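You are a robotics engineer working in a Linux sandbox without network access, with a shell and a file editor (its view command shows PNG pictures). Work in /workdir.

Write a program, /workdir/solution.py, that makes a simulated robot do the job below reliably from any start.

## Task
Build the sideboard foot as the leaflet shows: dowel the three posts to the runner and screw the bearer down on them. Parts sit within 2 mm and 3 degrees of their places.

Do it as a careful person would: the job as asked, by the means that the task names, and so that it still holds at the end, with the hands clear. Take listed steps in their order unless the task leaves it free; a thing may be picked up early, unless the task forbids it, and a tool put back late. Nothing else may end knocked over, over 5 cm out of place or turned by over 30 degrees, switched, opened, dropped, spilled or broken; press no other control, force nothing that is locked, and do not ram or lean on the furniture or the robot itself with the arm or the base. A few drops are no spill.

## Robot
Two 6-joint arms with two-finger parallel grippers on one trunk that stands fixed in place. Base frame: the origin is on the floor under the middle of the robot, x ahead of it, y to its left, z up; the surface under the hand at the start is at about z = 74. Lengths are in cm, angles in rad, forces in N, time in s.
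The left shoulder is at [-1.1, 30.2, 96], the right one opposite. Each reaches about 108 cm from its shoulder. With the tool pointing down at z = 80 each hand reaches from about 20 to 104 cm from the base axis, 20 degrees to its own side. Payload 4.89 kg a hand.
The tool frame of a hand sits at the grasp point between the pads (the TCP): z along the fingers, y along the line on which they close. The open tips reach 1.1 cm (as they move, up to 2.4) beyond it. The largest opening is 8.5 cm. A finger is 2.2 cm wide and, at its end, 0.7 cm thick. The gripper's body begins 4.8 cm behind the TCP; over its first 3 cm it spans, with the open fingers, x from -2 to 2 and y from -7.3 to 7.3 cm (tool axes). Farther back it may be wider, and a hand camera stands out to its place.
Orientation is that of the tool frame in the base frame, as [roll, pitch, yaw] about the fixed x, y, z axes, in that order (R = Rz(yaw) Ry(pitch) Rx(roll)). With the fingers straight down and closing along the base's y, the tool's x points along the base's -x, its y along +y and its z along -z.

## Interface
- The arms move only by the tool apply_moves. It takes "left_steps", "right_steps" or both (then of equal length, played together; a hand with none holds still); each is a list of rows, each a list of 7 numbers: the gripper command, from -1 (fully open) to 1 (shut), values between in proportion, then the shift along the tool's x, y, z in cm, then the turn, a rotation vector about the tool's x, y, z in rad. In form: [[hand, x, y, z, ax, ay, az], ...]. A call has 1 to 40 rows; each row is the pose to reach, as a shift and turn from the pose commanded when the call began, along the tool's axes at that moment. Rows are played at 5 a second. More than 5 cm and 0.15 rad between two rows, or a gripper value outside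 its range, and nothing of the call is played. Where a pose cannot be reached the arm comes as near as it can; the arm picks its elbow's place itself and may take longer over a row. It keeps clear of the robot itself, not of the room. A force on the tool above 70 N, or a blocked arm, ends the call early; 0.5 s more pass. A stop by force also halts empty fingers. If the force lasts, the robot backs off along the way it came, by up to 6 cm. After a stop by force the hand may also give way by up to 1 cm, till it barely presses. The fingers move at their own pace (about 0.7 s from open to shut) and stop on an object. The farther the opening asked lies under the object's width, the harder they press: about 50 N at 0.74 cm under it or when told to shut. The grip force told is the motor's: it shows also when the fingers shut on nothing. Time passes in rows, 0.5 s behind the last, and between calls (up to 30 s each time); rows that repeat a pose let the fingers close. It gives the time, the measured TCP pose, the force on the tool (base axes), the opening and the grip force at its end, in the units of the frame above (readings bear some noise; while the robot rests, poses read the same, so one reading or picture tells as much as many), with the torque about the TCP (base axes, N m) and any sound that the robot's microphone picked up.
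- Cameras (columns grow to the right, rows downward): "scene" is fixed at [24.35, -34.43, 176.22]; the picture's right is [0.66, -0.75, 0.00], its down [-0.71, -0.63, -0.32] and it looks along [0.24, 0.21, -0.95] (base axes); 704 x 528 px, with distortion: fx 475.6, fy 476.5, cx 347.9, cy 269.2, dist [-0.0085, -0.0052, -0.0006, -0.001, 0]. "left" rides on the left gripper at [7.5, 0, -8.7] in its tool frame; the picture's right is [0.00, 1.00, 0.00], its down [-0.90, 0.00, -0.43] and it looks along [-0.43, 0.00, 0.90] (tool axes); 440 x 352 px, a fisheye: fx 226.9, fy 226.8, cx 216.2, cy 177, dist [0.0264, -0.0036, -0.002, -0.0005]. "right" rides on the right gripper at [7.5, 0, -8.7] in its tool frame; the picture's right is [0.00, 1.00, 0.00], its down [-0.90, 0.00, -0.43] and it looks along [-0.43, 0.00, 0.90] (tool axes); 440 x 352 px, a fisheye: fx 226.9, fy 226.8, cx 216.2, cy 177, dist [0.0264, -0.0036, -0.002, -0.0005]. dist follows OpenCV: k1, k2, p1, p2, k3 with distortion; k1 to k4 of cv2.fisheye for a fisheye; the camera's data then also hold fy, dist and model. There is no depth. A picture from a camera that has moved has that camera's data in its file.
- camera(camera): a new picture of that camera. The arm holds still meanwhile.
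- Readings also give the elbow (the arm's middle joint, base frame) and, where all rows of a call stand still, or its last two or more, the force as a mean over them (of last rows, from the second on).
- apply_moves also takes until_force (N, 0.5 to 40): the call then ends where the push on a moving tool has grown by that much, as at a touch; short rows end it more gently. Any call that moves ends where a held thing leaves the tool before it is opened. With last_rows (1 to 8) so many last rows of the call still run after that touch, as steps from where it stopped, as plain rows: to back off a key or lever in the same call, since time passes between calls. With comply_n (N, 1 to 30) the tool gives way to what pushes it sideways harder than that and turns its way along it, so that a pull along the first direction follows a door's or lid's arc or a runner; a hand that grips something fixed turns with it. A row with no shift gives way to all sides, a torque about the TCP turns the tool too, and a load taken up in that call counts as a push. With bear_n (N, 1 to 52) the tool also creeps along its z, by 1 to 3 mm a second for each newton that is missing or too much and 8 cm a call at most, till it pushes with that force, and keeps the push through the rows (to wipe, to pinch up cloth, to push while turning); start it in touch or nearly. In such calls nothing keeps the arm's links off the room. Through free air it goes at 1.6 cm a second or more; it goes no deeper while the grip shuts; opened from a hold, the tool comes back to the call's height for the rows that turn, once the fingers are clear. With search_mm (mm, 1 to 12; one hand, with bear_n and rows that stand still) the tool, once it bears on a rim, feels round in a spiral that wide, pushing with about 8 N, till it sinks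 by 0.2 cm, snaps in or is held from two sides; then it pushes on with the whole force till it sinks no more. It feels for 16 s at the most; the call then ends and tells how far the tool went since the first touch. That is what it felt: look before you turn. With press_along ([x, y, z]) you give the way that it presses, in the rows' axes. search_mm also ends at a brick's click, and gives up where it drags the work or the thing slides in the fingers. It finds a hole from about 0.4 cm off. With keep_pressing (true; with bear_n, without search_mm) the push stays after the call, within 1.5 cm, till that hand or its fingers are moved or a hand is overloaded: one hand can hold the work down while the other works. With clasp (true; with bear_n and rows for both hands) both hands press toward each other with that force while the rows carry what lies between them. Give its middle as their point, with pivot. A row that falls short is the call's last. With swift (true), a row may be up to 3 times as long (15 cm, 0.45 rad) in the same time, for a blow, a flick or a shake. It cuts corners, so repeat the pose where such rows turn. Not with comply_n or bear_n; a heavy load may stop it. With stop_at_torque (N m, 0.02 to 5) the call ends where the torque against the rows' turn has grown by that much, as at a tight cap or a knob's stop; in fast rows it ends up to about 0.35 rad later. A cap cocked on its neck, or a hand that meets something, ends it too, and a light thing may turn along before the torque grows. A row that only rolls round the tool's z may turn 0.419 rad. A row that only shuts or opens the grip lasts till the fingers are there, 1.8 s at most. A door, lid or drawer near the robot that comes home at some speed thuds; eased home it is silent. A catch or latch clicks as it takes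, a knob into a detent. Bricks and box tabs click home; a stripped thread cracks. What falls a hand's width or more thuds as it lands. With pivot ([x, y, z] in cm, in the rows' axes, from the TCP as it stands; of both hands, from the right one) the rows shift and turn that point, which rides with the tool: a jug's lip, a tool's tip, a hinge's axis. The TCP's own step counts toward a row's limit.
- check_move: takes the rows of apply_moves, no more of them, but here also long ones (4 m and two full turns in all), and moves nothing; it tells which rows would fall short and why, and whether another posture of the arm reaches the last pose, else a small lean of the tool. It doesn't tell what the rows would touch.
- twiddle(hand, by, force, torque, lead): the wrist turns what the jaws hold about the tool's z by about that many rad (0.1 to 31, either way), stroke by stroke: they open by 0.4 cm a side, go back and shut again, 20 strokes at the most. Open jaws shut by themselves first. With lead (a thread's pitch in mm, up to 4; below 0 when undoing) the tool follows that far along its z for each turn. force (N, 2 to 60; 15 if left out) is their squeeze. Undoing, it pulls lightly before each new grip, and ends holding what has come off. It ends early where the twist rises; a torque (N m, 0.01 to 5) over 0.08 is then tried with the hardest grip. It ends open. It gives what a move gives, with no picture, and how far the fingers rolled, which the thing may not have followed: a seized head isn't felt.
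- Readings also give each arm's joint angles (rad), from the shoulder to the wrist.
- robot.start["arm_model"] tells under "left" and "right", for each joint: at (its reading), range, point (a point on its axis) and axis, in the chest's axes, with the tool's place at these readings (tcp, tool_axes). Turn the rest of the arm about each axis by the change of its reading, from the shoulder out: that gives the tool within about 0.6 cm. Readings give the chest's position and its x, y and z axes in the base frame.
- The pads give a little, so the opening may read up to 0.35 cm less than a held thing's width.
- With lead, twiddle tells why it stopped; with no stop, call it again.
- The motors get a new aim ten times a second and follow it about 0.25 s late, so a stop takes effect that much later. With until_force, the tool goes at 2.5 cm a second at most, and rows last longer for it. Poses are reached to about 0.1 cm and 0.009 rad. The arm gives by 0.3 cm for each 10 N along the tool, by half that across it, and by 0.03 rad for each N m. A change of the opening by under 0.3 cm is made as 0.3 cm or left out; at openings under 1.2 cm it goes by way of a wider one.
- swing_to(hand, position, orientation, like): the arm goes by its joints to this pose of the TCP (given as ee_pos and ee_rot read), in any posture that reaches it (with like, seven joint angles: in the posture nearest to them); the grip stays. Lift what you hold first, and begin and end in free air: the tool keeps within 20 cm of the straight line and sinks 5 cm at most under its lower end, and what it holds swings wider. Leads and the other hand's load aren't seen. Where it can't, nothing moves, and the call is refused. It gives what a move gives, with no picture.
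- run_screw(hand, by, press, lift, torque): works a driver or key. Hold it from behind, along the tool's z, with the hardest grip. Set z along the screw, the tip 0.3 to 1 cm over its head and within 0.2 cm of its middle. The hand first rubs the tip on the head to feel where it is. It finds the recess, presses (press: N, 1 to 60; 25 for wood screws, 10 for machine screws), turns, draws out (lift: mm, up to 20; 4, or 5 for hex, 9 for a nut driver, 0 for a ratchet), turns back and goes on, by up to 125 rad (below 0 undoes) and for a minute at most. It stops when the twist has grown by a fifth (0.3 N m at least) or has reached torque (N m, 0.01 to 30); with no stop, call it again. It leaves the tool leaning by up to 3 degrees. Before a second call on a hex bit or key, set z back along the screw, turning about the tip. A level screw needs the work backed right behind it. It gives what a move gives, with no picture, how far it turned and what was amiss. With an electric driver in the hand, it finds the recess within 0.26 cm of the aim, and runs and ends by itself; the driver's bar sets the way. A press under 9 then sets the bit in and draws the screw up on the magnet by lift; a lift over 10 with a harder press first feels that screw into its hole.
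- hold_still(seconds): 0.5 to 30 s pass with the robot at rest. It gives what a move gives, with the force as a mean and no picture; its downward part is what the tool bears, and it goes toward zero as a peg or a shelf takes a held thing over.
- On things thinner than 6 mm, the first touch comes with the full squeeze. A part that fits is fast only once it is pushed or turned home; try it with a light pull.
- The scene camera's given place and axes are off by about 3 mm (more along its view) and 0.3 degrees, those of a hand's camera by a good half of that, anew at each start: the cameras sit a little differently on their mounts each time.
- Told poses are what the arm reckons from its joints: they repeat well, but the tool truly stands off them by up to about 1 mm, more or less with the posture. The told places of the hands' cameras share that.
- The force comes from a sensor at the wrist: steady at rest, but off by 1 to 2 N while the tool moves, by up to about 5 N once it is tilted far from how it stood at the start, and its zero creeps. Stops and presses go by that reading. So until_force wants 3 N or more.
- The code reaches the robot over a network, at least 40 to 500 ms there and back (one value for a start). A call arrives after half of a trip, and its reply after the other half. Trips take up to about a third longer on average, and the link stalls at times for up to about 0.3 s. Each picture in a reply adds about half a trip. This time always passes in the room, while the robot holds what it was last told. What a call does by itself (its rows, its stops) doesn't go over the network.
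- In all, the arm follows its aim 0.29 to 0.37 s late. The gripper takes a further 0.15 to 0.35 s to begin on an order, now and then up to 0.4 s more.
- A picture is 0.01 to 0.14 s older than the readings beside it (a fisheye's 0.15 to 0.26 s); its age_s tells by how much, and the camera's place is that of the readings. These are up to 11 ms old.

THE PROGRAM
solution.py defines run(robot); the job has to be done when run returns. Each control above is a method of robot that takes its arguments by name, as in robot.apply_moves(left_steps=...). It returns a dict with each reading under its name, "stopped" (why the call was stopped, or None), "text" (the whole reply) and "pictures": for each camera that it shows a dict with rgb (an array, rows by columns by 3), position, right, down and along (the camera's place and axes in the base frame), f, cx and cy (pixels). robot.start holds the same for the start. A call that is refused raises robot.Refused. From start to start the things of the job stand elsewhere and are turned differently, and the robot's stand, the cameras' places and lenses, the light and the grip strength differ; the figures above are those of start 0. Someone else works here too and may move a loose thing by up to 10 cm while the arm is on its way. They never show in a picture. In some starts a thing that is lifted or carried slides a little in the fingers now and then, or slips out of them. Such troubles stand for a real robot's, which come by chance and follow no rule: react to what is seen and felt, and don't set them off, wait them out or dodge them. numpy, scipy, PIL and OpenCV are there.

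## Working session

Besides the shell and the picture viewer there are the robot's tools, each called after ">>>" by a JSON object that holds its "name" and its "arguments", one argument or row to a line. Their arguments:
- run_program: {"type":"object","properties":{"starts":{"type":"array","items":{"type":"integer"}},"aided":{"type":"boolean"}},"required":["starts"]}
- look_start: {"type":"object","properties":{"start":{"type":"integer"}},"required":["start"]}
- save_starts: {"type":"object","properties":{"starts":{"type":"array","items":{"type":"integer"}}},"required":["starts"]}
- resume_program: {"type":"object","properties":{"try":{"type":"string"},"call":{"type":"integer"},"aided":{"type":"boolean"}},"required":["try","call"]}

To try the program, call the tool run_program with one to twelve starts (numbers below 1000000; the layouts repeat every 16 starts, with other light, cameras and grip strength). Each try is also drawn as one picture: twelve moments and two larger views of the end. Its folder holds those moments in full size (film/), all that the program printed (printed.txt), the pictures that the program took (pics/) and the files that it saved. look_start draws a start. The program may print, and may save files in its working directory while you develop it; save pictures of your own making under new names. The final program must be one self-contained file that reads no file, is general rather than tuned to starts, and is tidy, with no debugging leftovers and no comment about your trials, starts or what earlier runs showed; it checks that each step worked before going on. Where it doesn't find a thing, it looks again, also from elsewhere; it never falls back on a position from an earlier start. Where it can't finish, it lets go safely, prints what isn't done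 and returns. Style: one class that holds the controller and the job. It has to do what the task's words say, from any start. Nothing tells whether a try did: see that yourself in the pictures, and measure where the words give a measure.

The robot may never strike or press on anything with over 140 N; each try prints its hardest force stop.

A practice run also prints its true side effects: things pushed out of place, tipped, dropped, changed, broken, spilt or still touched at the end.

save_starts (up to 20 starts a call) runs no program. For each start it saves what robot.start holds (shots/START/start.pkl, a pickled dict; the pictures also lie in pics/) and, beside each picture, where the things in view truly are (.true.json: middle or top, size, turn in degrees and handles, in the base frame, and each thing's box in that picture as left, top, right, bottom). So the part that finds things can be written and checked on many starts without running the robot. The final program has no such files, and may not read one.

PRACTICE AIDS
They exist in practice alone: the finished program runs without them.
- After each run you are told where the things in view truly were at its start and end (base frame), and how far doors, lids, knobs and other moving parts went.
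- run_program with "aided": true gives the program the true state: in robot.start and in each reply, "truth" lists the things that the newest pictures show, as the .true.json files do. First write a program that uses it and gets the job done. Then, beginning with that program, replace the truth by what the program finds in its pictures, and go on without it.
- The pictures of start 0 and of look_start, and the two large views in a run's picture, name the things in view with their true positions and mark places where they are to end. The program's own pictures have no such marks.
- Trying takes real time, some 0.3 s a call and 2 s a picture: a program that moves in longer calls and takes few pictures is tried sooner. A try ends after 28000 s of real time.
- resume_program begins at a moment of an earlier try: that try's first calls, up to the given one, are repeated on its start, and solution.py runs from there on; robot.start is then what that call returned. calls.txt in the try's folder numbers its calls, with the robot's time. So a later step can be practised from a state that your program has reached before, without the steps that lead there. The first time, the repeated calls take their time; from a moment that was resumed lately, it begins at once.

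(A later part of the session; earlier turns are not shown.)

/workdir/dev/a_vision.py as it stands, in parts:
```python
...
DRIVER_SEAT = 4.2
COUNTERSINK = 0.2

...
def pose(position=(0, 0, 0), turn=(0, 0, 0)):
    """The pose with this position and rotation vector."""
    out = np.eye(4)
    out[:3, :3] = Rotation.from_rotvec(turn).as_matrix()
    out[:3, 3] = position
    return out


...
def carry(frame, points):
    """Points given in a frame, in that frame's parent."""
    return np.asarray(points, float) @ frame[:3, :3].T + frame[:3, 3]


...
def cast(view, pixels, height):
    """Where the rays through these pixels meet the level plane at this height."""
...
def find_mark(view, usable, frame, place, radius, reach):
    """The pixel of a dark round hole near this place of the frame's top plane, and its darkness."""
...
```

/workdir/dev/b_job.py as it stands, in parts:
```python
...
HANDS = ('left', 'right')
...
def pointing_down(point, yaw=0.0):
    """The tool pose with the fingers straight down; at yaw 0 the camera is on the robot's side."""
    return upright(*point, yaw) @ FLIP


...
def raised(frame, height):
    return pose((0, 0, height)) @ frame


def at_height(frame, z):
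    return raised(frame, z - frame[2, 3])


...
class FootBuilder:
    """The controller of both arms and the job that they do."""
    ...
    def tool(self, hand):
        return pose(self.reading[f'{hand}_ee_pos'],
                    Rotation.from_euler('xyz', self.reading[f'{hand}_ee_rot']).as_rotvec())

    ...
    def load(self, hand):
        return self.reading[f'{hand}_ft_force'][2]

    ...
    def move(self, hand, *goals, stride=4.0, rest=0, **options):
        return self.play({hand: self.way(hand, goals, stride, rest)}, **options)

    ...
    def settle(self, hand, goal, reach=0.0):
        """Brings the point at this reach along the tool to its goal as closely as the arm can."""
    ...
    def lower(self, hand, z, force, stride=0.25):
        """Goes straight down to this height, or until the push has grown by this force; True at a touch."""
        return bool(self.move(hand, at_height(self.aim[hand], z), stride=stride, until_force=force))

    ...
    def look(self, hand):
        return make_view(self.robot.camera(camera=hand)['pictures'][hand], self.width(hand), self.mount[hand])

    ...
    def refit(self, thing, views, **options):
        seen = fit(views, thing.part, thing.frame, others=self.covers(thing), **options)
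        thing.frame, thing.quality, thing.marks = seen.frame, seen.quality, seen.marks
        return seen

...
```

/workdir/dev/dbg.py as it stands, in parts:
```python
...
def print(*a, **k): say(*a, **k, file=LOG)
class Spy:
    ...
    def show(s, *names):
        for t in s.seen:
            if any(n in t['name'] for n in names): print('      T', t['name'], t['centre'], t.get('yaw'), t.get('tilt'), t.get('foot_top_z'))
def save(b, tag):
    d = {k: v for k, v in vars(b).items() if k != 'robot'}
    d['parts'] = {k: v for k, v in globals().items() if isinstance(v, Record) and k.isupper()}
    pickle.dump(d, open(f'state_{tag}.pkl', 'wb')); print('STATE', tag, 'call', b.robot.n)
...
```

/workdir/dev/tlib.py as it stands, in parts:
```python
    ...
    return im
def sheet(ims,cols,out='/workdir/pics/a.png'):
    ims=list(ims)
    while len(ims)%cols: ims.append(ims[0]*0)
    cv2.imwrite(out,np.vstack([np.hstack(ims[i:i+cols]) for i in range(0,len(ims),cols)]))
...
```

```bash
cd /workdir; grep -v "_mean" runs/009_start5/log.txt | grep -v "travel\|take_dowel\|settle" | cut -c1-150 | sed 's/<set_post//; s/<set_dowel//; s/stopped in row.*force on the tool ch.*/TOUCH/' | awk 'NR>0' | tail -105
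```

```text
#209 t333 l lower<push_post [49.77 -6.   81.66] F [-2.8  2.4 14.6] w 3.99 g 46 
#210 t335 l jaws<push_post [49.76 -6.   81.66] F [ 0.   0.2 -0.8] w 6.01 g 0 
#211 t337 l push_post [49.73 -5.97 87.08] F [-0.4  0.  -1.8] w 6.01 g 0 
#212 t339 l jaws<press<push_post [49.73 -5.98 87.09] F [ 0.  -0.2 -1.6] w 0.0 g 38 
#213 t342 l lower<press<push_post [49.73 -5.99 85.56] F [-0.9 -0.3 -0.1] w 0.0 g 36 TOUCH
#214 t344 l press<push_post [49.74 -5.99 85.07] F [-5.2  4.  25.8] w 0.0 g 37 
#215 t345 l press<push_post [49.74 -5.99 84.98] F [-7.8  5.7 43.7] w 0.0 g 37 
#216 t346 l press<push_post [49.74 -5.99 84.98] F [-7.8  5.4 45.7] w 0.0 g 38 
#217 t348 l press<push_post [49.73 -5.98 88.71] F [-0.1 -0.1 -1.1] w 0.0 g 38 
pressed 82.68
#232 pic r view_from
runner 0.9880952380952381 {10.9, 14.1} in hand [0.03 0.   2.74]
#233 t372 r set_dowel [ 48.98 -16.82  81.13] F [ 0.9 -0.6  1.1] w 0.79 g 47 
#234 pic r set_dowel
#235 t375 r lower<push_dowel [ 49.   -16.87  79.98] F [ 1.1 -0.6  0.9] w 0.76 g 46 TOUCH
#236 pic r push_dowel
#237 t377 r jaws<push_dowel [ 49.   -16.87  79.97] F [ 0.8 -0.8  0.9] w 2.44 g 0 
#238 t379 r push_dowel [ 48.98 -16.85  82.53] F [ 0.6 -0.5  0. ] w 2.44 g 0 
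#239 t380 r jaws<press<push_dowel [ 48.98 -16.85  82.53] F [ 0.7 -0.8 -0.1] w 0.0 g 35 
#240 t382 r lower<press<push_dowel [ 49.   -16.87  81.11] F [ 0.  -0.6  1.3] w 0.0 g 38 stopped in row 7 (right hand): the force on the tool
#241 t384 r press<push_dowel [ 49.01 -16.85  80.52] F [-6.6 -3.1 30.8] w 0.0 g 37 
#242 t386 r press<push_dowel [ 49.03 -16.85  80.32] F [-7.9 -4.5 39.8] w 0.0 g 37 
#243 t387 r press<push_dowel [ 49.03 -16.84  80.32] F [-9.3 -5.4 47.9] w 0.0 g 37 
#244 t388 r press<push_dowel [ 48.97 -16.82  84.02] F [0.3 0.  0.5] w 0.0 g 35 
pressed 78.02
#254 pic r view_from
runner 0.9878048780487805 {14.1} in hand [-0.03  0.    2.8 ]
#255 t404 r set_dowel [ 48.74 -20.05  81.22] F [ 0.6 -0.6  0.3] w 0.79 g 47 
#257 pic r set_dowel
#258 t408 r lower<push_dowel [ 48.67 -19.98  79.97] F [ 1.1 -0.1 -1.9] w 0.76 g 47 TOUCH
#259 pic r push_dowel
#260 t410 r jaws<push_dowel [ 48.67 -19.99  80.05] F [ 0.2 -0.2  0.7] w 2.44 g 0 
#261 t412 r push_dowel [ 48.69 -19.97  82.54] F [ 0.6 -0.3 -0.2] w 2.44 g 0 
#262 t413 r jaws<press<push_dowel [ 48.7  -19.96  82.55] F [ 0.8 -0.3 -0.1] w 0.0 g 35 
#263 t416 r lower<press<push_dowel [ 48.71 -19.94  81.1 ] F [0.3 0.5 0.6] w 0.0 g 35 TOUCH
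#264 t418 r press<push_dowel [ 48.79 -19.88  80.5 ] F [-3.6  0.4 32. ] w 0.0 g 37 
#265 t419 r press<push_dowel [ 48.83 -19.84  80.31] F [-6.2  1.4 43.3] w 0.0 g 36 
#266 t420 r press<push_dowel [ 48.84 -19.84  80.31] F [-8.8  0.9 51.9] w 0.0 g 37 
#267 t422 r press<push_dowel [ 48.62 -19.95  84.03] F [-0.5 -0.8  0.1] w 0.0 g 35 
pressed 78.01
#270 pic l view_from<take_post
post 1.0 {0.0}
#271 t431 l take_post [67.68 11.76 82.58] F [ 0.   0.3 -0.8] w 7.69 g 0 
#272 t433 l lower<take_post [67.67 11.76 78.59] F [-0.2  0.8 -0.9] w 7.69 g 0 
#273 t435 l jaws<take_post [67.66 11.76 78.59] F [-0.2  0.6 -0.9] w 5.61 g 46 
#274 t437 l take_post [67.66 11.74 81.6 ] F [-0.1  1.  -2.3] w 5.61 g 46 
#275 pic l measure_load<take_post
load 1.0 70 {0.0} [-0.01  0.07 -0.18] [11.92  0.   -0.  ]
#277 pic l measure_load
load 0.9857142857142858 70 {0.0} [-0.    0.01  0.02] [ 1.86 -0.    0.  ]
runner 1.0 set()
#278 t442 l set_post [ 48.59 -18.33  82.83] F [ 0.7  0.3 -1.7] w 5.61 g 47 
#280 pic l set_post
#281 t447 l lower<push_post [ 48.63 -18.41  81.95] F [ 0.1  0.2 -2.3] w 5.61 g 46 TOUCH
#282 t449 l jaws<push_post [ 48.64 -18.4   81.95] F [ 0.2  0.4 -1.1] w 7.66 g 0 
#283 t451 l push_post [ 48.7  -18.37  87.01] F [ 0.   0.6 -1.7] w 7.66 g 0 
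#284 t453 l jaws<press<push_post [ 48.71 -18.38  87.03] F [-0.1  0.3 -1.9] w 0.0 g 34 
#285 t455 l lower<press<push_post [ 48.73 -18.4   85.73] F [ 0.2  0.8 -0.3] w 0.0 g 37 TOUCH
#286 t457 l press<push_post [ 48.73 -18.4   85.34] F [-5.7  6.7 38.2] w 0.0 g 37 
#287 t459 l press<push_post [ 48.75 -18.43  85.07] F [-8.6  9.5 51.5] w 0.0 g 37 
#288 t460 l press<push_post [ 48.74 -18.44  84.96] F [-9.7 10.8 58.8] w 0.0 g 36 
#289 t462 l press<push_post [ 48.74 -18.45  84.96] F [-10.3  11.5  61.9] w 0.0 g 37 
#290 t463 l press<push_post [ 48.69 -18.38  88.65] F [-0.1  0.7 -1.6] w 0.0 g 34 
pressed 82.66
#292 pic l view_from<set_bearer
#294 pic l view_from<set_bearer
bearer 0.828125 {0.0, -12.5, 12.5}
#296 pic l view_from<set_bearer
#297 t474 l set_bearer [37.27 -2.54 79.39] F [ 0.   0.4 -1. ] w 7.49 g 0 
#298 t476 l lower<set_bearer [37.27 -2.59 76.44] F [ 0.2  0.3 -0.9] w 7.49 g 0 
#299 t478 l jaws<set_bearer [37.26 -2.58 76.44] F [-0.6  0.9 -0.8] w 5.02 g 46 
#300 t480 l set_bearer [37.28 -2.54 79.42] F [ 0.2 -0.1 -3.2] w 5.02 g 46 
#301 pic l measure_load<set_bearer
load 0.9 20 {0.0} [0.04 0.01 0.09] [ 0.    7.02 -4.08]
#303 pic l measure_load<set_bearer
load 1.0 20 {0.0} [-0.03 -0.01 -0.04] [ 0.   -5.12  4.34]
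#304 t484 l set_bearer [49.59 -5.92 85.33] F [ 0.3  0.8 -3. ] w 5.02 g 46 
#305 t487 l lower<set_bearer [49.58 -5.94 85.03] F [ 0.1  0.4 -2.8] w 5.02 g 46 TOUCH
#306 t489 l jaws<set_bearer [49.58 -5.94 85.03] F [ 0.2  0.2 -0.8] w 7.52 g 0 
#307 t490 l set_bearer [49.59 -5.93 90.  ] F [ 0.  -0.2 -1.4] w 7.52 g 0 
#309 pic l view_from<set_bearer
bearer 0.796875 {0.0, -12.5, 12.5} [array([-12.52,  -0.04,   8.2 ]), array([-0.02, -0.01,  8.2 ]), array([12.48,  0.02,  8.2 ])]
      T foot runner [49.6, -6.0, 75.3] -95.0 180 [74.0, 76.6]
      T wide post [50.6, 6.5, 79.6] -112.0 90 [76.6, 82.6]
      T narrow post [49.6, -6.0, 79.6] -169.0 90 [76.6, 82.6]
      T wide post [48.6, -18.5, 79.6] -130.0 90 [76.6, 82.6]
      T foot bearer [49.6, -6.0, 83.5] -94.0 180 [82.6, 84.4]
STATE d call 310
#312 pic r view_from<take_driver
#314 pic r view_from<take_driver
driver 0.7975206611570248 [ 53.67 -36.63  91.25]
#315 t506 r take_driver [ 53.67 -36.71  98.58] F [ 0.8 -0.4  0.5] w 7.03 g 0 
#316 t509 r lower<take_driver [ 53.71 -36.69  93.56] F [ 0.2 -0.1  0.8] w 7.03 g 0 
#318 t513 r jaws<take_driver [ 53.68 -36.61  93.58] F [ 0.5 -0.3  1.3] w 4.19 g 46 
#319 pic r take_driver
#320 t516 r take_driver [ 53.65 -36.63 100.57] F [ 0.5  0.  -3.7] w 4.19 g 46 
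#321 pic r take_driver
      T electric cross screwdriver [53.7, -36.7, 96.9] -114.0 0 [90.2, 103.6]
      T electric cross screwdriver shaft [53.7, -36.8, 86.5] None None None
      T cross screwdriver [50.4, -44.4, 84.1] -114.0 1 [74.6, 93.6]
#323 pic r 
      T electric cross screwdriver [42.0, -25.1, 100.3] -180.0 0 [93.6, 107.0]
      T electric cross screwdriver shaft [42.1, -25.1, 89.9] None None None
      T cross screwdriver [50.4, -44.4, 84.1] -114.0 1 [74.6, 93.6]
STATE e call 323
```

```bash
cd /workdir; cat > dev/show.py <<'E'
import sys,cv2,numpy as np,pickle,glob
run=glob.glob(f'/workdir/runs/{sys.argv[1]}*')[0]; cols=int(sys.argv[2]); sc=float(sys.argv[3]); crop=[int(c) for c in sys.argv[4].split(',')] if ',' in sys.argv[4] else None
ims=[]
for n in sys.argv[5 if crop else 4:]:
    im=pickle.load(open(f'{run}/v{int(n):03d}.pkl','rb'))['rgb'][...,::-1]
    if im.shape[0]!=352: im=cv2.resize(im,(440,352))
    if crop: im=im[crop[1]:crop[3],crop[0]:crop[2]]
    im=cv2.resize(im,None,fx=sc,fy=sc,interpolation=cv2.INTER_CUBIC); cv2.putText(im,n,(4,14),0,0.5,(0,255,255),1); ims.append(im)
while len(ims)%cols: ims.append(ims[0]*0)
cv2.imwrite('/workdir/pics/a.png',np.vstack([np.hstack(ims[i:i+cols]) for i in range(0,len(ims),cols)]))
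E
python3 dev/show.py 009 3 1.1 301 303 309 319 321 323
```

```text
(no output)
```

View /workdir/pics/a.png

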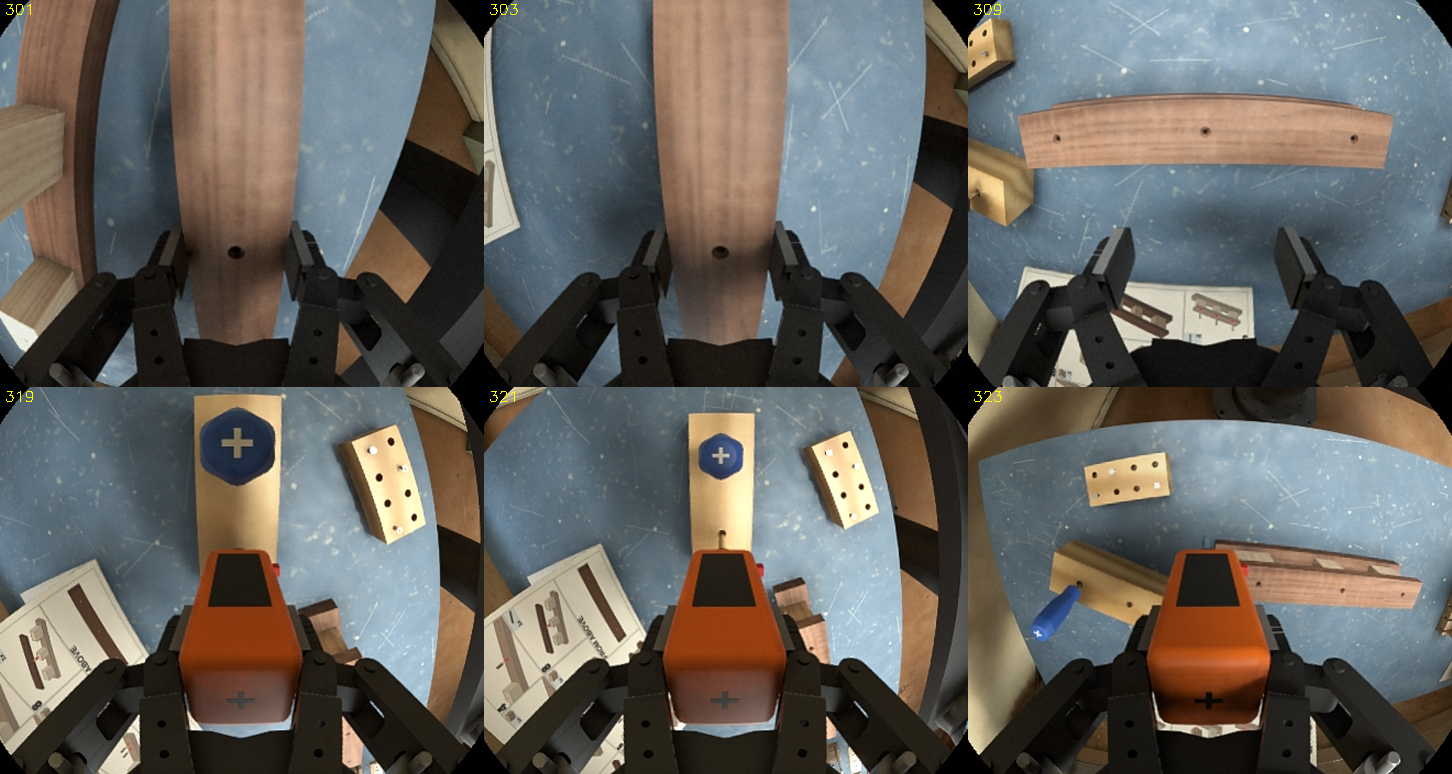

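```bash
cd /workdir; cat > dev/e4.py <<'E'
def run(robot):
    r = Spy(robot); b = FootBuilder(r); load(b, '/workdir/runs/009_start5/state_e.pkl', 323)
    b.aim = {h: b.tool(h) for h in HANDS}; R = 'right'
    b.move(R, pointing_down([38, -24, 95])); b.lower(R, 90, 4, .1); reach = b.tool(R)[2, 3] - 74; print('reach', reach)
    b.look(R); b.move(R, at_height(b.aim[R], 102), rest=2)
    def side(p):
        b.move('left', at_height(b.aim['left'], 104)); 
        T = pointing_down([p[0] - 3, p[1] + 20, p[2] + 4], -np.pi / 2) @ pose(turn=(0, -0.0, 0))
        b.move('left', T, rest=2)
    def screw(**kw):
        b.reading = r.run_screw(hand=R, **kw); b.aim[R] = b.tool(R); print(b.reading['stopped'], b.reading['right_ee_rot'], b.reading['right_ft_torque'])
    for slot, x in zip(b.screw_slots[:2], (0, 12.5)):
        def above(): return pointing_down([*carry(b.stand.frame, (*slot, 0))[:2], 78.75 + reach + .5])
        b.move(R, at_height(b.aim[R], 108)); b.move(R, at_height(above(), 108)); b.move(R, raised(above(), 3) @ pose((-4, 0, 0)), rest=2)
        b.refit(b.stand, [b.look(R)]); print('stand', b.stand.quality)
        b.move(R, above(), stride=2, rest=1); b.settle(R, above(), reach); b.look(R); r.show('screw')
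        screw(by=6, press=5, lift=20); b.look(R); r.show('screw')
        b.move(R, raised(b.aim[R], 3), stride=.5, rest=2); b.look(R); r.show('screw')
        def over(): return pointing_down([*carry(b.bearer.frame, (x, 0, 0))[:2], 84.4 + reach + 4.1 + .5])
        b.move(R, at_height(b.aim[R], 110), stride=2); b.move(R, at_height(over(), 110) @ pose((-5, 0, 0)), rest=2)
        b.refit(b.bearer, [b.look(R)]); print('bearer', b.bearer.quality, b.bearer.marks); r.show('screw')
        b.move(R, over(), stride=2, rest=1); b.settle(R, over(), reach + 4); b.look(R); r.show('screw')
        screw(by=125, press=25, lift=15); b.look(R); r.show('screw', 'foot')
        b.move(R, raised(b.aim[R], 4) @ pose((-4, 0, 0)), stride=2, rest=2); b.look(R); r.show('screw', 'foot')
    save(b, 'f')
E
cat dev/a_vision.py dev/b_job.py dev/dbg.py dev/e4.py > solution.py
```

```text
(no output)
```

>>> {"name": "resume_program", "arguments": {
  "try": "009_start5",
  "call": 323,
  "aided": true
}}

```text
start 5: the program ran to its end; ended at 759 s after 45 calls; force stops 0; side effects: foot drivers power is still touched; picture: runs/010_start5/film.png
truly, at the start (base frame, cm): foot runner middle [49.8, -6.0, 75.3], turned -94.0 degrees; wide post middle [42.8, 24.5, 77.0], turned 179.0 degrees; narrow post middle [56.9, 23.7, 77.0], turned -178.0 degrees; wide post middle [67.6, 11.7, 77.0], turned 158.0 degrees; foot bearer middle [37.3, -2.6, 74.9], turned -79.0 degrees; wooden dowel middle [33.8, -32.1, 77.8], turned -85.0 degrees; wooden dowel middle [34.1, -35.1, 77.8], turned -85.0 degrees; wood screw middle [34.4, -38.1, 76.6], turned -85.0 degrees; wooden dowel middle [34.6, -41.1, 77.8], turned -85.0 degrees; wood screw middle [36.9, -31.9, 76.6],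 turned -85.0 degrees; wooden dowel middle [37.1, -34.9, 77.8], turned -85.0 degrees; wooden dowel middle [37.3, -37.8, 77.8], turned -85.0 degrees; wood screw middle [37.6, -40.8, 76.6], turned -85.0 degrees; cross screwdriver middle [50.3, -44.4, 84.1], turned -114.0 degrees; electric cross screwdriver middle [53.7, -36.7, 89.9], turned -114.0 degrees; way bar (green end pushed in: it drives in; red: o middle [53.3, -36.5, 84.8], slid to 0.5 (shut -0.5, open 0.5)
truly, at the end (base frame, cm): foot runner middle [49.6, -6.0, 75.3], turned -95.0 degrees; wide post middle [50.6, 6.5, 79.6], turned -98.0 degrees; narrow post middle [49.6, -6.0, 79.6], turned -170.0 degrees; wide post middle [48.6, -18.5, 79.6], turned -95.0 degrees; foot bearer middle [49.5, -6.0, 83.5], turned -95.0 degrees; electric cross screwdriver middle [52.1, -19.0, 107.7], turned 180.0 degrees; way bar (green end pushed in: it drives in; red: o middle [52.1, -18.5, 102.7], slid to 0.5 (shut -0.5, open 0.5); electric cross screwdriver shaft middle [52.1, -19.0, 97.3], turned to -9235.4 degrees (shut 0.0, open 360.0); striped model door middle [48.7, 42.5, 79.5], turned -90.0 degrees; striped model door middle [52.2, 42.5, 79.5], turned -90.0 degrees; wide back panel middle [55.7, 42.5, 79.5], turned -90.0 degrees; narrow back panel middle [59.2, 42.5, 79.5], turned -90.0 degrees; narrow back panel middle [62.7, 42.5, 79.5], turned -90.0 degrees; panel holder middle [57.5, 42.5, 75.5], turned -90.0 degrees; wide back panel middle [66.2, 42.5, 79.5], turned -90.0 degrees; cross screwdriver middle [50.4, -44.4, 84.1], turned -114.0 degrees
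truly, parts that move: way bar (green end pushed in: it drives in; red: o slides from -5 (shut) to 5 (open) mm: 5 at the start, 5 to 5 on the way, 5 at the end; electric cross screwdriver shaft turns from 0 (shut) to 360 (open) degrees: -0 at the start, -9235.4 to -0 on the way, -9235.4 at the end
```

```bash
cd /workdir; grep -v "_mean\|cross screw\|screw stand\|leaflet" runs/010_start5/log.txt | cut -c1-330
```

```text
#324 t521 r  [ 37.95 -23.98  95.03] F [ 0.7  0.2 -2.4] w 4.19 g 46 
#325 t526 r lower [ 37.98 -24.    92.97] F [ 0.3 -0.1 -2.2] w 4.19 g 46 stopped in row 22 (right hand): the force on the tool changed by as much as was asked; the commanded pose now lies on the row's line, as far along as 
reach 18.97
#326 pic r 
#327 t528 r  [ 37.98 -23.99 101.99] F [ 0.6 -0.5 -3.1] w 4.19 g 46 
#328 t529 r  [ 37.97 -24.02 108.  ] F [ 0.6 -0.1 -3.2] w 4.19 g 46 
#329 t530 r  [ 36.79 -31.65 107.99] F [ 0.6  0.4 -2.1] w 4.19 g 46 
#330 t532 r  [ 40.78 -31.67 101.21] F [ 0.2  0.8 -3.1] w 4.19 g 46 
#331 pic r 
stand 1.0
#332 t534 r  [ 36.79 -31.7   98.24] F [ 0.6 -0.2 -2.6] w 4.19 g 46 
#333 pic r 
#334 t581 r screw [ 36.92 -31.75  99.7 ] F [ 0.8 -0.2 -3.3] w 4.19 g 46 
      | turned: 0.0
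None [-3.137, -0.002, 1.986] [0.04, 0.13, -0.01]
#335 pic r 
#336 t583 r  [ 36.9  -31.76 102.7 ] F [ 0.3 -0.2 -2.8] w 4.19 g 46 
#337 pic r 
#338 t585 r  [ 36.93 -31.77 110.01] F [ 0.5 -0.2 -2.9] w 4.19 g 45 
#339 t588 r  [ 54.61  -5.91 110.01] F [ 0.2 -0.8 -2.3] w 4.19 g 46 
#340 pic r 
bearer 1.0 {0.0, -12.5, 12.5}
      T wood screw [34.4, -38.0, 76.6] -86.0 2 [74.5, 78.8]
      T wood screw [37.6, -40.7, 76.6] -85.0 0 [74.5, 78.8]
#341 t590 r  [ 49.59  -5.95 107.97] F [ 1.3 -0.2 -2.7] w 4.19 g 46 
#342 pic r 
#343 t626 r screw [ 49.5   -5.94 104.18] F [ 0.5 -0.3 -3.8] w 4.19 g 46 the bit climbs out: the screw is home, or wants a harder push
      | turned: 0.0
      | stopped: the bit climbs out: the screw is home, or wants a harder push
the bit climbs out: the screw is home, or wants a harder push [3.141, 0.005, -3.138] [0.08, 0.05, 0.0]
#344 pic r 
      T foot runner [49.6, -6.0, 75.3] -95.0 180 [74.0, 76.6]
      T foot bearer [49.5, -6.0, 83.5] -95.0 180 [82.6, 84.4]
      T wood screw [34.4, -38.0, 76.6] -86.0 2 [74.5, 78.8]
      T wood screw [37.6, -40.7, 76.6] -85.0 0 [74.5, 78.8]
#345 t628 r  [ 53.52  -5.89 108.22] F [ 0.3 -0.2 -2.8] w 4.19 g 46 
#346 pic r 
      T foot runner [49.6, -6.0, 75.3] -95.0 180 [74.0, 76.6]
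      T foot bearer [49.5, -6.0, 83.5] -95.0 180 [82.6, 84.4]
      T wood screw [34.4, -38.0, 76.6] -86.0 2 [74.5, 78.8]
      T wood screw [37.6, -40.7, 76.6] -85.0 0 [74.5, 78.8]
#347 t629 r  [ 53.52  -5.87 108.03] F [ 0.2  0.5 -2.5] w 4.19 g 45 
#348 t632 r  [ 34.28 -37.93 107.99] F [ 0.7  0.5 -2.2] w 4.19 g 45 
#349 t634 r  [ 38.35 -38.01 101.26] F [ 0.1 -0.2 -2.6] w 4.19 g 46 
#350 pic r 
stand 0.8571428571428571
#351 t635 r  [ 34.43 -37.95  98.25] F [ 0.5  0.1 -2. ] w 4.19 g 46 
#352 t636 r settle [ 34.44 -37.94  98.26] F [ 0.8  0.  -2.2] w 4.19 g 46 
#353 t638 r settle [ 34.37 -37.85  98.28] F [ 0.6 -0.1 -2.3] w 4.19 g 46 
#354 pic r 
      T wood screw [49.6, -6.0, 83.2] -48.0 0 [81.1, 85.4]
#355 t667 r screw [ 34.38 -37.92  99.72] F [ 0.8  0.  -3.3] w 4.19 g 46 
      | turned: 0.0
None [3.142, 0.0, -3.138] [0.01, 0.11, -0.02]
#356 pic r 
#357 t670 r  [ 34.35 -37.91 102.73] F [ 0.4 -0.2 -2.5] w 4.19 g 46 
#358 pic r 
#359 t671 r  [ 34.33 -37.92 109.97] F [ 1.3 -0.3 -3.2] w 4.19 g 46 
#360 t674 r  [ 53.64 -18.38 110.04] F [-0.2 -0.4 -1.9] w 4.19 g 46 
#361 pic r 
bearer 0.7954545454545454 {0.0}
#362 t676 r  [ 48.49 -18.81 108.  ] F [ 0.6 -0.4 -2.7] w 4.19 g 46 
#363 t677 r settle [ 48.43 -18.86 107.99] F [ 0.6 -0.1 -2.6] w 4.19 g 46 
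#364 pic r 
#365 t757 r screw [ 48.14 -18.96 107.47] F [ 1.8 -0.5 -3.1] w 4.19 g 46 the bit has found no recess
      | turned: 0.0
      | stopped: the bit has found no recess
the bit has found no recess [3.142, 0.0, -3.138] [0.07, 0.27, -0.01]
#366 pic r 
      T foot runner [49.6, -6.0, 75.3] -95.0 180 [74.0, 76.6]
      T foot bearer [49.5, -6.0, 83.5] -95.0 180 [82.6, 84.4]
#367 t759 r  [ 52.09 -18.94 111.43] F [ 0.9  0.  -2.7] w 4.19 g 46 
#368 pic r 
      T foot runner [49.6, -6.0, 75.3] -95.0 180 [74.0, 76.6]
      T foot bearer [49.5, -6.0, 83.5] -95.0 180 [82.6, 84.4]
STATE f call 368
```

```bash
cd /workdir; python3 dev/show.py 010 4 2 110,50,290,200 333 335 337 340 342 344 346 350 361 364 366 368
```

```text
(no output)
```

View /workdir/pics/a.png

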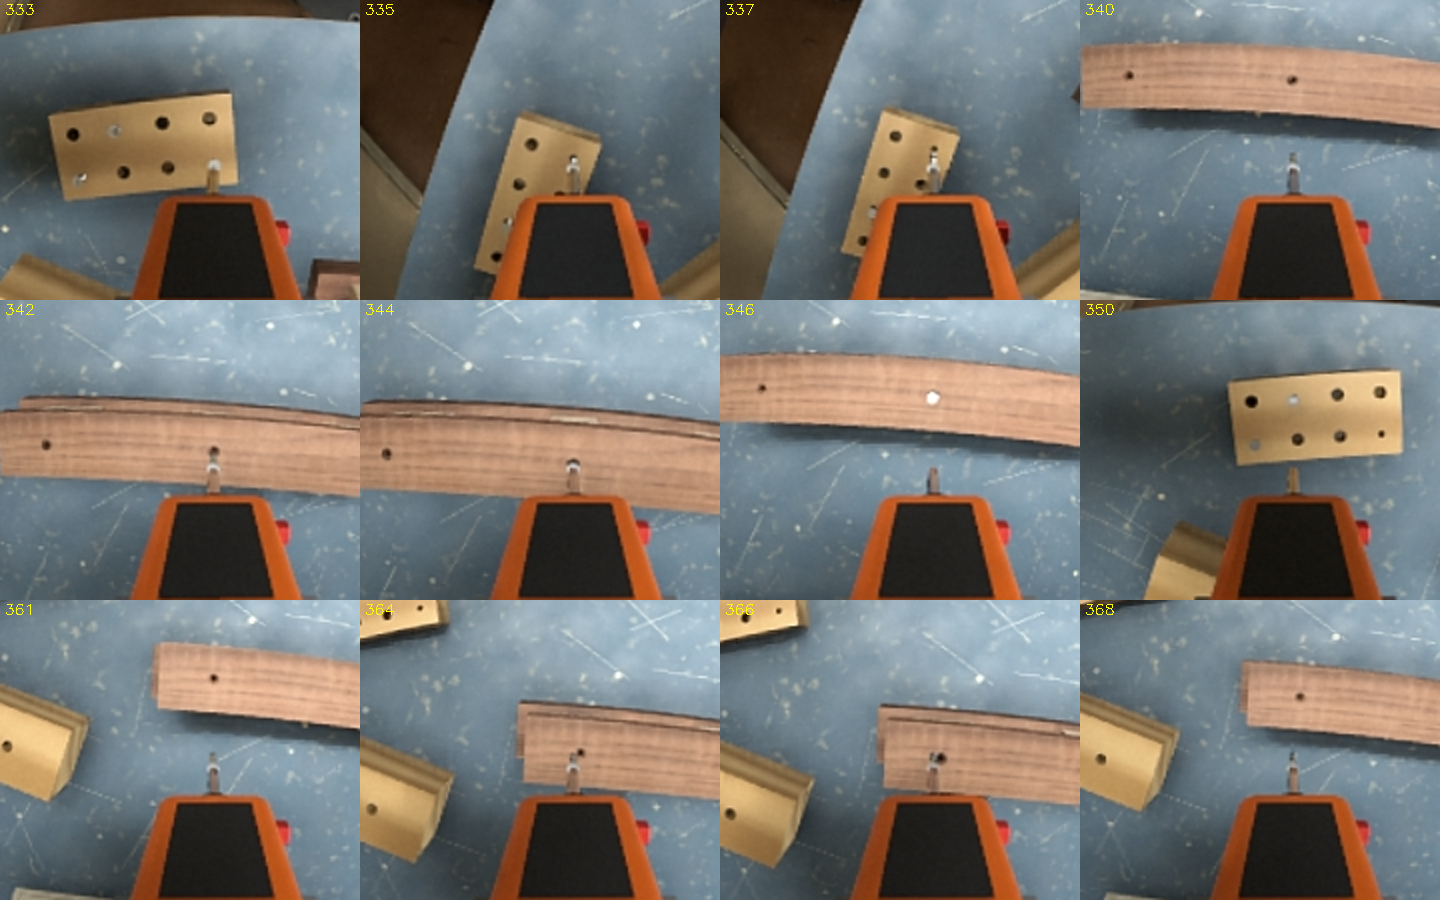

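```bash
cd /workdir; sed -i 's/^COUNTERSINK = 0.2/COUNTERSINK = 0.1/' dev/a_vision.py; cat > dev/e5.py <<'E'
def run(robot):
    r = Spy(robot); b = FootBuilder(r); load(b, '/workdir/runs/010_start5/state_f.pkl', 368)
    b.aim = {h: b.tool(h) for h in HANDS}; R = 'right'; reach = 18.97
    def screw(**kw):
        b.reading = r.run_screw(hand=R, **kw); b.aim[R] = b.tool(R); print(b.reading['right_ee_rot'], b.reading['right_ft_torque'])
    v = b.look(R); px, dark = find_mark(v, v.usable, b.bearer.frame, np.array([12.5, 0, .8]), .24, .9); p = cast(v, px, 84.3); print(p, dark)
    over = pointing_down([*p[:2], 84.4 + reach + 4.1 + .5])
    b.move(R, over, stride=2, rest=1); b.settle(R, over, reach + 4); b.look(R)
    screw(by=125, press=35, lift=15); b.look(R); r.show('screw', 'foot')
    b.move(R, at_height(b.aim[R], 108)); b.move(R, pointing_down([49.55, -5.95, 108])); over = pointing_down([49.55, -5.95, 85.4 + reach + .5])
    b.move(R, over, stride=2, rest=1); b.settle(R, over, reach); b.look(R); r.show('screw')
    screw(by=125, press=35, lift=4); b.look(R)
    b.move(R, at_height(b.aim[R], 108)); b.move(R, pointing_down([43, -25, 108]), rest=2); b.look(R); r.show('screw', 'foot')
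    b.move('left', pointing_down([52, -5, 100]), rest=2); b.look('left'); r.show('screw', 'foot')
    save(b, 'g')
E
cat dev/a_vision.py dev/b_job.py dev/dbg.py dev/e5.py > solution.py
```

```text
(no output)
```

>>> {"name": "resume_program", "arguments": {
  "try": "010_start5",
  "call": 368,
  "aided": true
}}

```text
start 5: the program ran to its end; ended at 842 s after 19 calls; force stops 0; side effects: foot drivers power is still touched; picture: runs/011_start5/film.png
truly, at the start (base frame, cm): foot runner middle [49.8, -6.0, 75.3], turned -94.0 degrees; wide post middle [42.8, 24.5, 77.0], turned 179.0 degrees; narrow post middle [56.9, 23.7, 77.0], turned -178.0 degrees; wide post middle [67.6, 11.7, 77.0], turned 158.0 degrees; foot bearer middle [37.3, -2.6, 74.9], turned -79.0 degrees; wooden dowel middle [33.8, -32.1, 77.8], turned -85.0 degrees; wooden dowel middle [34.1, -35.1, 77.8], turned -85.0 degrees; wood screw middle [34.4, -38.1, 76.6], turned -85.0 degrees; wooden dowel middle [34.6, -41.1, 77.8], turned -85.0 degrees; wood screw middle [36.9, -31.9, 76.6], turned -85.0 degrees; wooden dowel middle [37.1, -34.9, 77.8], turned -85.0 degrees; wooden dowel middle [37.3, -37.8, 77.8], turned -85.0 degrees; wood screw middle [37.6, -40.8, 76.6], turned -85.0 degrees; cross screwdriver middle [50.3, -44.4, 84.1], turned -114.0 degrees; electric cross screwdriver middle [53.7, -36.7, 89.9], turned -114.0 degrees; way bar (green end pushed in: it drives in; red: o middle [53.3, -36.5, 84.8], slid to 0.5 (shut -0.5, open 0.5)
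truly, at the end (base frame, cm): foot runner middle [49.6, -6.0, 75.3], turned -95.0 degrees; wide post middle [50.6, 6.5, 79.6], turned -102.0 degrees; narrow post middle [49.6, -6.0, 79.6], turned -163.0 degrees; wide post middle [48.6, -18.5, 79.6], turned -95.0 degrees; foot bearer middle [49.6, -6.0, 83.5], turned -95.0 degrees; wood screw middle [37.6, -40.7, 76.6], turned -85.0 degrees; electric cross screwdriver middle [43.0, -25.0, 104.3], turned -180.0 degrees; way bar (green end pushed in: it drives in; red: o middle [43.0, -24.5, 99.2], slid to 0.5 (shut -0.5, open 0.5); electric cross screwdriver shaft middle [43.0, -25.0, 93.9], turned to -16888.9 degrees (shut 0.0, open 360.0); cross screwdriver middle [50.4, -44.4, 84.1], turned -114.0 degrees; screw stand middle [35.7, -36.4, 75.9], turned -85.0 degrees; tool block middle [52.0, -40.6, 77.5], turned -114.0 degrees; foot leaflet middle [84.1, -22.3, 87.3], turned -97.0 degrees
truly, parts that move: way bar (green end pushed in: it drives in; red: o slides from -5 (shut) to 5 (open) mm: 5 at the start, 5 to 5 on the way, 5 at the end; electric cross screwdriver shaft turns from 0 (shut) to 360 (open) degrees: -0 at the start, -16888.9 to -0 on the way, -16888.9 at the end
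```

```bash
cd /workdir; grep -v "_mean\|T cross screw\|screw stand\|leaflet\|shaft" runs/011_start5/log.txt | cut -c1-230
```

```text
#369 pic r 
[ 48.43 -18.38  84.3 ] 0.28894859552383423
#370 t761 r  [ 48.45 -18.41 108.  ] F [ 1.3 -0.5 -2.5] w 4.19 g 46 
#371 pic r 
#372 t798 r screw [ 48.56 -18.5  103.3 ] F [ 0.9 -0.4 -3.1] w 4.19 g 46 the twist has grown
      | heard: click
      | turned: 0.0
      | stopped: the twist has grown
[3.136, 0.003, -3.112] [0.02, 0.16, -0.01]
#373 pic r 
      T foot runner [49.6, -6.0, 75.3] -95.0 180 [74.0, 76.6]
      T foot bearer [49.6, -6.0, 83.5] -95.0 180 [82.6, 84.4]
      T wood screw [49.6, -6.0, 83.2] -48.0 0 [81.0, 85.3]
      T wood screw [37.6, -40.7, 76.6] -85.0 0 [74.5, 78.8]
      T electric cross screwdriver [48.5, -18.5, 99.6] -178.0 0 [92.9, 106.3]
#374 t799 r  [ 48.49 -18.52 108.01] F [ 0.2  0.1 -3.7] w 4.19 g 46 
#375 t801 r  [ 49.5   -5.93 108.  ] F [ 0.6 -0.1 -3. ] w 4.19 g 46 
#376 t802 r  [ 49.53  -5.92 104.86] F [ 0.9 -0.2 -2.8] w 4.19 g 46 
#377 t803 r settle [ 49.52  -5.92 104.86] F [ 0.7 -0.2 -2.5] w 4.19 g 45 
#378 t805 r settle [ 49.65  -5.98 104.89] F [ 0.4 -0.1 -2.9] w 4.19 g 46 
#379 t806 r settle [ 49.58  -5.94 104.87] F [-0.1 -0.5 -3.3] w 4.19 g 45 
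#380 pic r 
      T wood screw [49.6, -6.0, 83.2] -48.0 0 [81.0, 85.3]
      T wood screw [37.6, -40.7, 76.6] -85.0 0 [74.5, 78.8]
      T electric cross screwdriver [49.6, -6.0, 101.2] -180.0 0 [94.5, 107.9]
#381 t835 r screw [ 49.52  -5.96 104.14] F [ 0.5  0.  -4. ] w 4.19 g 46 the bit climbs out: the screw is home, or wants a harder push
      | turned: 0.0
      | stopped: the bit climbs out: the screw is home, or wants a harder push
[-3.142, 0.005, -3.131] [-0.01, 0.1, 0.01]
#382 pic r 
#383 t836 r  [ 49.53  -5.93 108.03] F [ 0.8  0.  -2.9] w 4.19 g 46 
#384 t838 r  [ 43.02 -25.01 107.99] F [ 1.   0.5 -3.2] w 4.19 g 46 
#385 pic r 
      T foot runner [49.6, -6.0, 75.3] -95.0 180 [74.0, 76.6]
      T foot bearer [49.6, -6.0, 83.5] -95.0 180 [82.6, 84.4]
      T wood screw [49.6, -6.0, 83.2] 35.0 0 [81.0, 85.3]
      T electric cross screwdriver [43.0, -25.0, 104.3] -180.0 0 [97.6, 111.0]
#386 t842 l  [51.95 -5.04 99.98] F [ 0.5  1.  -1.5] w 7.52 g 0 
#387 pic l 
      T foot runner [49.6, -6.0, 75.3] -95.0 180 [74.0, 76.6]
      T foot bearer [49.6, -6.0, 83.5] -95.0 180 [82.6, 84.4]
      T wood screw [37.6, -40.7, 76.6] -85.0 0 [74.5, 78.8]
      T electric cross screwdriver [43.0, -25.0, 104.3] -180.0 0 [97.6, 111.0]
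STATE g call 387
```

```bash
cd /workdir; cat > dev/e6.py <<'E'
def run(robot):
    r = Spy(robot); b = FootBuilder(r); r.last = robot.start; R = 'right'; reach = 18.97
    b.opening[R] = 0
    def screw(**kw):
        b.reading = r.run_screw(hand=R, **kw); b.aim[R] = b.tool(R); print(b.reading['right_ee_rot'], b.reading['right_ft_torque'])
    if b.tool(R)[2, 3] > 106: screw(by=125, press=35, lift=15)
    else: screw(by=125, press=50, lift=4)
    b.look(R); r.show('screw', 'foot')
    b.move(R, at_height(b.aim[R], 108)); b.move(R, pointing_down([43, -25, 108]), rest=2); b.look(R); r.show('screw', 'foot')
E
cat dev/a_vision.py dev/b_job.py dev/dbg.py dev/e6.py > solution.py
```

```text
(no output)
```

>>> {"name": "resume_program", "arguments": {
  "try": "011_start5",
  "call": 379,
  "aided": true
}}

```text
start 5: the program ran to its end; ended at 859 s after 5 calls; force stops 0; side effects: foot drivers power is still touched; picture: runs/012_start5/film.png
truly, at the start (base frame, cm): foot runner middle [49.8, -6.0, 75.3], turned -94.0 degrees; wide post middle [42.8, 24.5, 77.0], turned 179.0 degrees; narrow post middle [56.9, 23.7, 77.0], turned -178.0 degrees; wide post middle [67.6, 11.7, 77.0], turned 158.0 degrees; foot bearer middle [37.3, -2.6, 74.9], turned -79.0 degrees; wooden dowel middle [33.8, -32.1, 77.8], turned -85.0 degrees; wooden dowel middle [34.1, -35.1, 77.8], turned -85.0 degrees; wood screw middle [34.4, -38.1, 76.6], turned -85.0 degrees; wooden dowel middle [34.6, -41.1, 77.8], turned -85.0 degrees; wood screw middle [36.9, -31.9, 76.6], turned -85.0 degrees; wooden dowel middle [37.1, -34.9, 77.8], turned -85.0 degrees; wooden dowel middle [37.3, -37.8, 77.8], turned -85.0 degrees; wood screw middle [37.6, -40.8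, 76.6], turned -85.0 degrees; cross screwdriver middle [50.3, -44.4, 84.1], turned -114.0 degrees; electric cross screwdriver middle [53.7, -36.7, 89.9], turned -114.0 degrees; way bar (green end pushed in: it drives in; red: o middle [53.3, -36.5, 84.8], slid to 0.5 (shut -0.5, open 0.5)
truly, at the end (base frame, cm): foot runner middle [49.6, -6.0, 75.3], turned -95.0 degrees; wide post middle [50.6, 6.5, 79.6], turned -111.0 degrees; narrow post middle [49.6, -6.0, 79.6], turned -159.0 degrees; wide post middle [48.6, -18.5, 79.6], turned -94.0 degrees; foot bearer middle [49.6, -6.0, 83.5], turned -95.0 degrees; wood screw middle [48.6, -18.5, 82.2], turned -92.0 degrees; wood screw middle [49.6, -6.0, 83.2], turned -105.0 degrees; electric cross screwdriver middle [43.0, -25.0, 104.3], turned -180.0 degrees; way bar (green end pushed in: it drives in; red: o middle [43.0, -24.5, 99.2], slid to 0.5 (shut -0.5, open 0.5); electric cross screwdriver shaft middle [43.0, -25.0, 93.9], turned to -20269.1 degrees (shut 0.0, open 360.0); striped model door middle [48.7, 42.5, 79.5], turned -90.0 degrees; striped model door middle [52.2, 42.5, 79.5], turned -90.0 degrees; wide back panel middle [55.7, 42.5, 79.5], turned -90.0 degrees; cross screwdriver middle [50.4, -44.4, 84.1], turned -114.0 degrees; narrow back panel middle [59.2, 42.5, 79.5], turned -90.0 degrees; narrow back panel middle [62.7, 42.5, 79.5], turned -90.0 degrees
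truly, parts that move: way bar (green end pushed in: it drives in; red: o slides from -5 (shut) to 5 (open) mm: 5 at the start, 5 to 5 on the way, 5 at the end; electric cross screwdriver shaft turns from 0 (shut) to 360 (open) degrees: -9235.4 at the start, -20269.1 to -9235.4 on the way, -20269.1 at the end
```

>>> {"name": "resume_program", "arguments": {
  "try": "010_start5",
  "call": 341,
  "aided": true
}}

```text
start 5: the program ran to its end; ended at 628 s after 5 calls; force stops 0; side effects: foot drivers power is still touched; picture: runs/013_start5/film.png
truly, at the start (base frame, cm): foot runner middle [49.8, -6.0, 75.3], turned -94.0 degrees; wide post middle [42.8, 24.5, 77.0], turned 179.0 degrees; narrow post middle [56.9, 23.7, 77.0], turned -178.0 degrees; wide post middle [67.6, 11.7, 77.0], turned 158.0 degrees; foot bearer middle [37.3, -2.6, 74.9], turned -79.0 degrees; wooden dowel middle [33.8, -32.1, 77.8], turned -85.0 degrees; wooden dowel middle [34.1, -35.1, 77.8], turned -85.0 degrees; wood screw middle [34.4, -38.1, 76.6], turned -85.0 degrees; wooden dowel middle [34.6, -41.1, 77.8], turned -85.0 degrees; wood screw middle [36.9, -31.9, 76.6], turned -85.0 degrees; wooden dowel middle [37.1, -34.9, 77.8], turned -85.0 degrees; wooden dowel middle [37.3, -37.8, 77.8], turned -85.0 degrees; wood screw middle [37.6, -40.8, 76.6], turned -85.0 degrees; cross screwdriver middle [50.3, -44.4, 84.1], turned -114.0 degrees; electric cross screwdriver middle [53.7, -36.7, 89.9], turned -114.0 degrees; way bar (green end pushed in: it drives in; red: o middle [53.3, -36.5, 84.8], slid to 0.5 (shut -0.5, open 0.5)
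truly, at the end (base frame, cm): foot runner middle [49.6, -6.0, 75.3], turned -95.0 degrees; wide post middle [50.6, 6.5, 79.6], turned -93.0 degrees; narrow post middle [49.6, -6.0, 79.6], turned -164.0 degrees; wide post middle [48.6, -18.4, 79.6], turned -131.0 degrees; foot bearer middle [49.5, -5.9, 83.5], turned -107.0 degrees; wood screw middle [49.6, -6.0, 83.1], turned 3.0 degrees; electric cross screwdriver middle [43.0, -25.1, 104.3], turned -180.0 degrees; way bar (green end pushed in: it drives in; red: o middle [43.0, -24.6, 99.2], slid to 0.5 (shut -0.5, open 0.5); electric cross screwdriver shaft middle [43.0, -25.1, 93.9], turned to -6030.0 degrees (shut 0.0, open 360.0); striped model door middle [48.7, 42.5, 79.5], turned -90.0 degrees; striped model door middle [52.2, 42.5, 79.5], turned -90.0 degrees; wide back panel middle [55.7, 42.5, 79.5], turned -90.0 degrees; cross screwdriver middle [50.4, -44.4, 84.1], turned -114.0 degrees; narrow back panel middle [59.2, 42.5, 79.5], turned -90.0 degrees; narrow back panel middle [62.7, 42.5, 79.5], turned -90.0 degrees; panel holder middle [57.5, 42.5, 75.5], turned -90.0 degrees
truly, parts that move: way bar (green end pushed in: it drives in; red: o slides from -5 (shut) to 5 (open) mm: 5 at the start, 5 to 5 on the way, 5 at the end; electric cross screwdriver shaft turns from 0 (shut) to 360 (open) degrees: -0 at the start, -6030 to -0 on the way, -6030 at the end
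```

```bash
cd /workdir; for i in 012 013; do grep -v "_mean\|T cross screw\|screw stand\|leaflet\|shaft\|T foot" runs/${i}_start5/log.txt | cut -c1-230; done
```

```text
#1 t855 r screw [ 49.48  -5.91 104.15] F [ 0.7 -0.2 -3.7] w 4.19 g 46 it turns freely and follows no thread
      | turned: 0.0
      | stopped: it turns freely and follows no thread
[3.142, 0.007, -3.128] [0.05, 0.15, 0.0]
#2 pic r 
      T wood screw [48.6, -18.5, 82.2] -92.0 0 [80.1, 84.4]
      T wood screw [49.6, -6.0, 83.2] -105.0 0 [81.0, 85.3]
      T wood screw [37.6, -40.7, 76.6] -85.0 0 [74.5, 78.8]
      T electric cross screwdriver [49.5, -5.9, 100.4] -179.0 0 [93.7, 107.2]
#3 t856 r  [ 49.44  -5.94 108.02] F [ 0.6 -0.4 -3.5] w 4.19 g 46 
#4 t858 r  [ 42.98 -25.   107.97] F [ 0.8  1.  -1.6] w 4.19 g 45 
#5 pic r 
      T wood screw [48.6, -18.5, 82.2] -92.0 0 [80.1, 84.4]
      T wood screw [49.6, -6.0, 83.2] -105.0 0 [81.0, 85.3]
      T electric cross screwdriver [43.0, -25.0, 104.3] -180.0 0 [97.6, 111.0]
#1 t624 r screw [ 49.41  -6.03 104.08] F [ 0.8 -0.7 -4.2] w 4.19 g 46 the bit climbs out: the screw is home, or wants a harder push
      | turned: 0.0
      | stopped: the bit climbs out: the screw is home, or wants a harder push
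[3.136, 0.009, -3.138] [0.08, 0.11, -0.01]
#2 pic r 
      T wood screw [34.4, -38.0, 76.6] -86.0 2 [74.5, 78.8]
      T wood screw [49.6, -6.0, 83.1] 3.0 0 [81.0, 85.3]
      T wood screw [37.6, -40.7, 76.6] -85.0 0 [74.5, 78.8]
      T electric cross screwdriver [49.4, -6.0, 100.4] -180.0 1 [93.7, 107.1]
#3 t626 r  [ 49.39  -6.06 108.01] F [ 0.5 -0.3 -3.3] w 4.19 g 46 
#4 t628 r  [ 43.02 -25.06 107.99] F [ 0.3  0.4 -2.7] w 4.19 g 46 
#5 pic r 
      T wood screw [49.6, -6.0, 83.1] 3.0 0 [81.0, 85.3]
      T electric cross screwdriver [43.0, -25.1, 104.3] -180.0 0 [97.6, 111.0]
```

```bash
cd /workdir; grep "pic l\|^load\|^post" runs/009_start5/log.txt | head -12; python3 - <<'E'
import cv2,numpy as np,pickle,glob
L=lambda r,n: pickle.load(open(f'runs/{r}_start5/v{n:03d}.pkl','rb'))['rgb'][...,::-1]
import re
ns=[int(m) for m in re.findall(r'#(\d+) pic l',open('runs/009_start5/log.txt').read())]
ims=[L('007',19)[90:250,130:310],L('007',21)[90:250,130:310],L('009',ns[1])[140:300,130:310],L('009',275)[140:300,130:310]]
top=np.hstack([cv2.resize(i,None,fx=2,fy=2,interpolation=cv2.INTER_CUBIC) for i in ims])
bot=np.hstack([cv2.resize(L('009',292)[60:200,40:400],None,fx=2,fy=2,interpolation=cv2.INTER_CUBIC),cv2.resize(L('011',387)[60:200,40:400],None,fx=2,fy=2,interpolation=cv2.INTER_CUBIC)])
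cv2.imwrite('pics/a.png',np.vstack([top,bot]))
E
```

```text
#194 pic l view_from<take_post<set_post
post 1.0 {0.0}
#200 pic l measure_load<take_post<set_post
load 1.0 55 {0.0} [ 0.    0.05 -0.08] [13.71 -0.   -0.  ]
#202 pic l measure_load<set_post
load 1.0 55 {0.0} [-0.    0.07 -0.01] [-5.87 -0.   -0.  ]
#208 pic l set_post
#270 pic l view_from<take_post<set_post
post 1.0 {0.0}
#275 pic l measure_load<take_post<set_post
load 1.0 70 {0.0} [-0.01  0.07 -0.18] [11.92  0.   -0.  ]
#277 pic l measure_load<set_post
```

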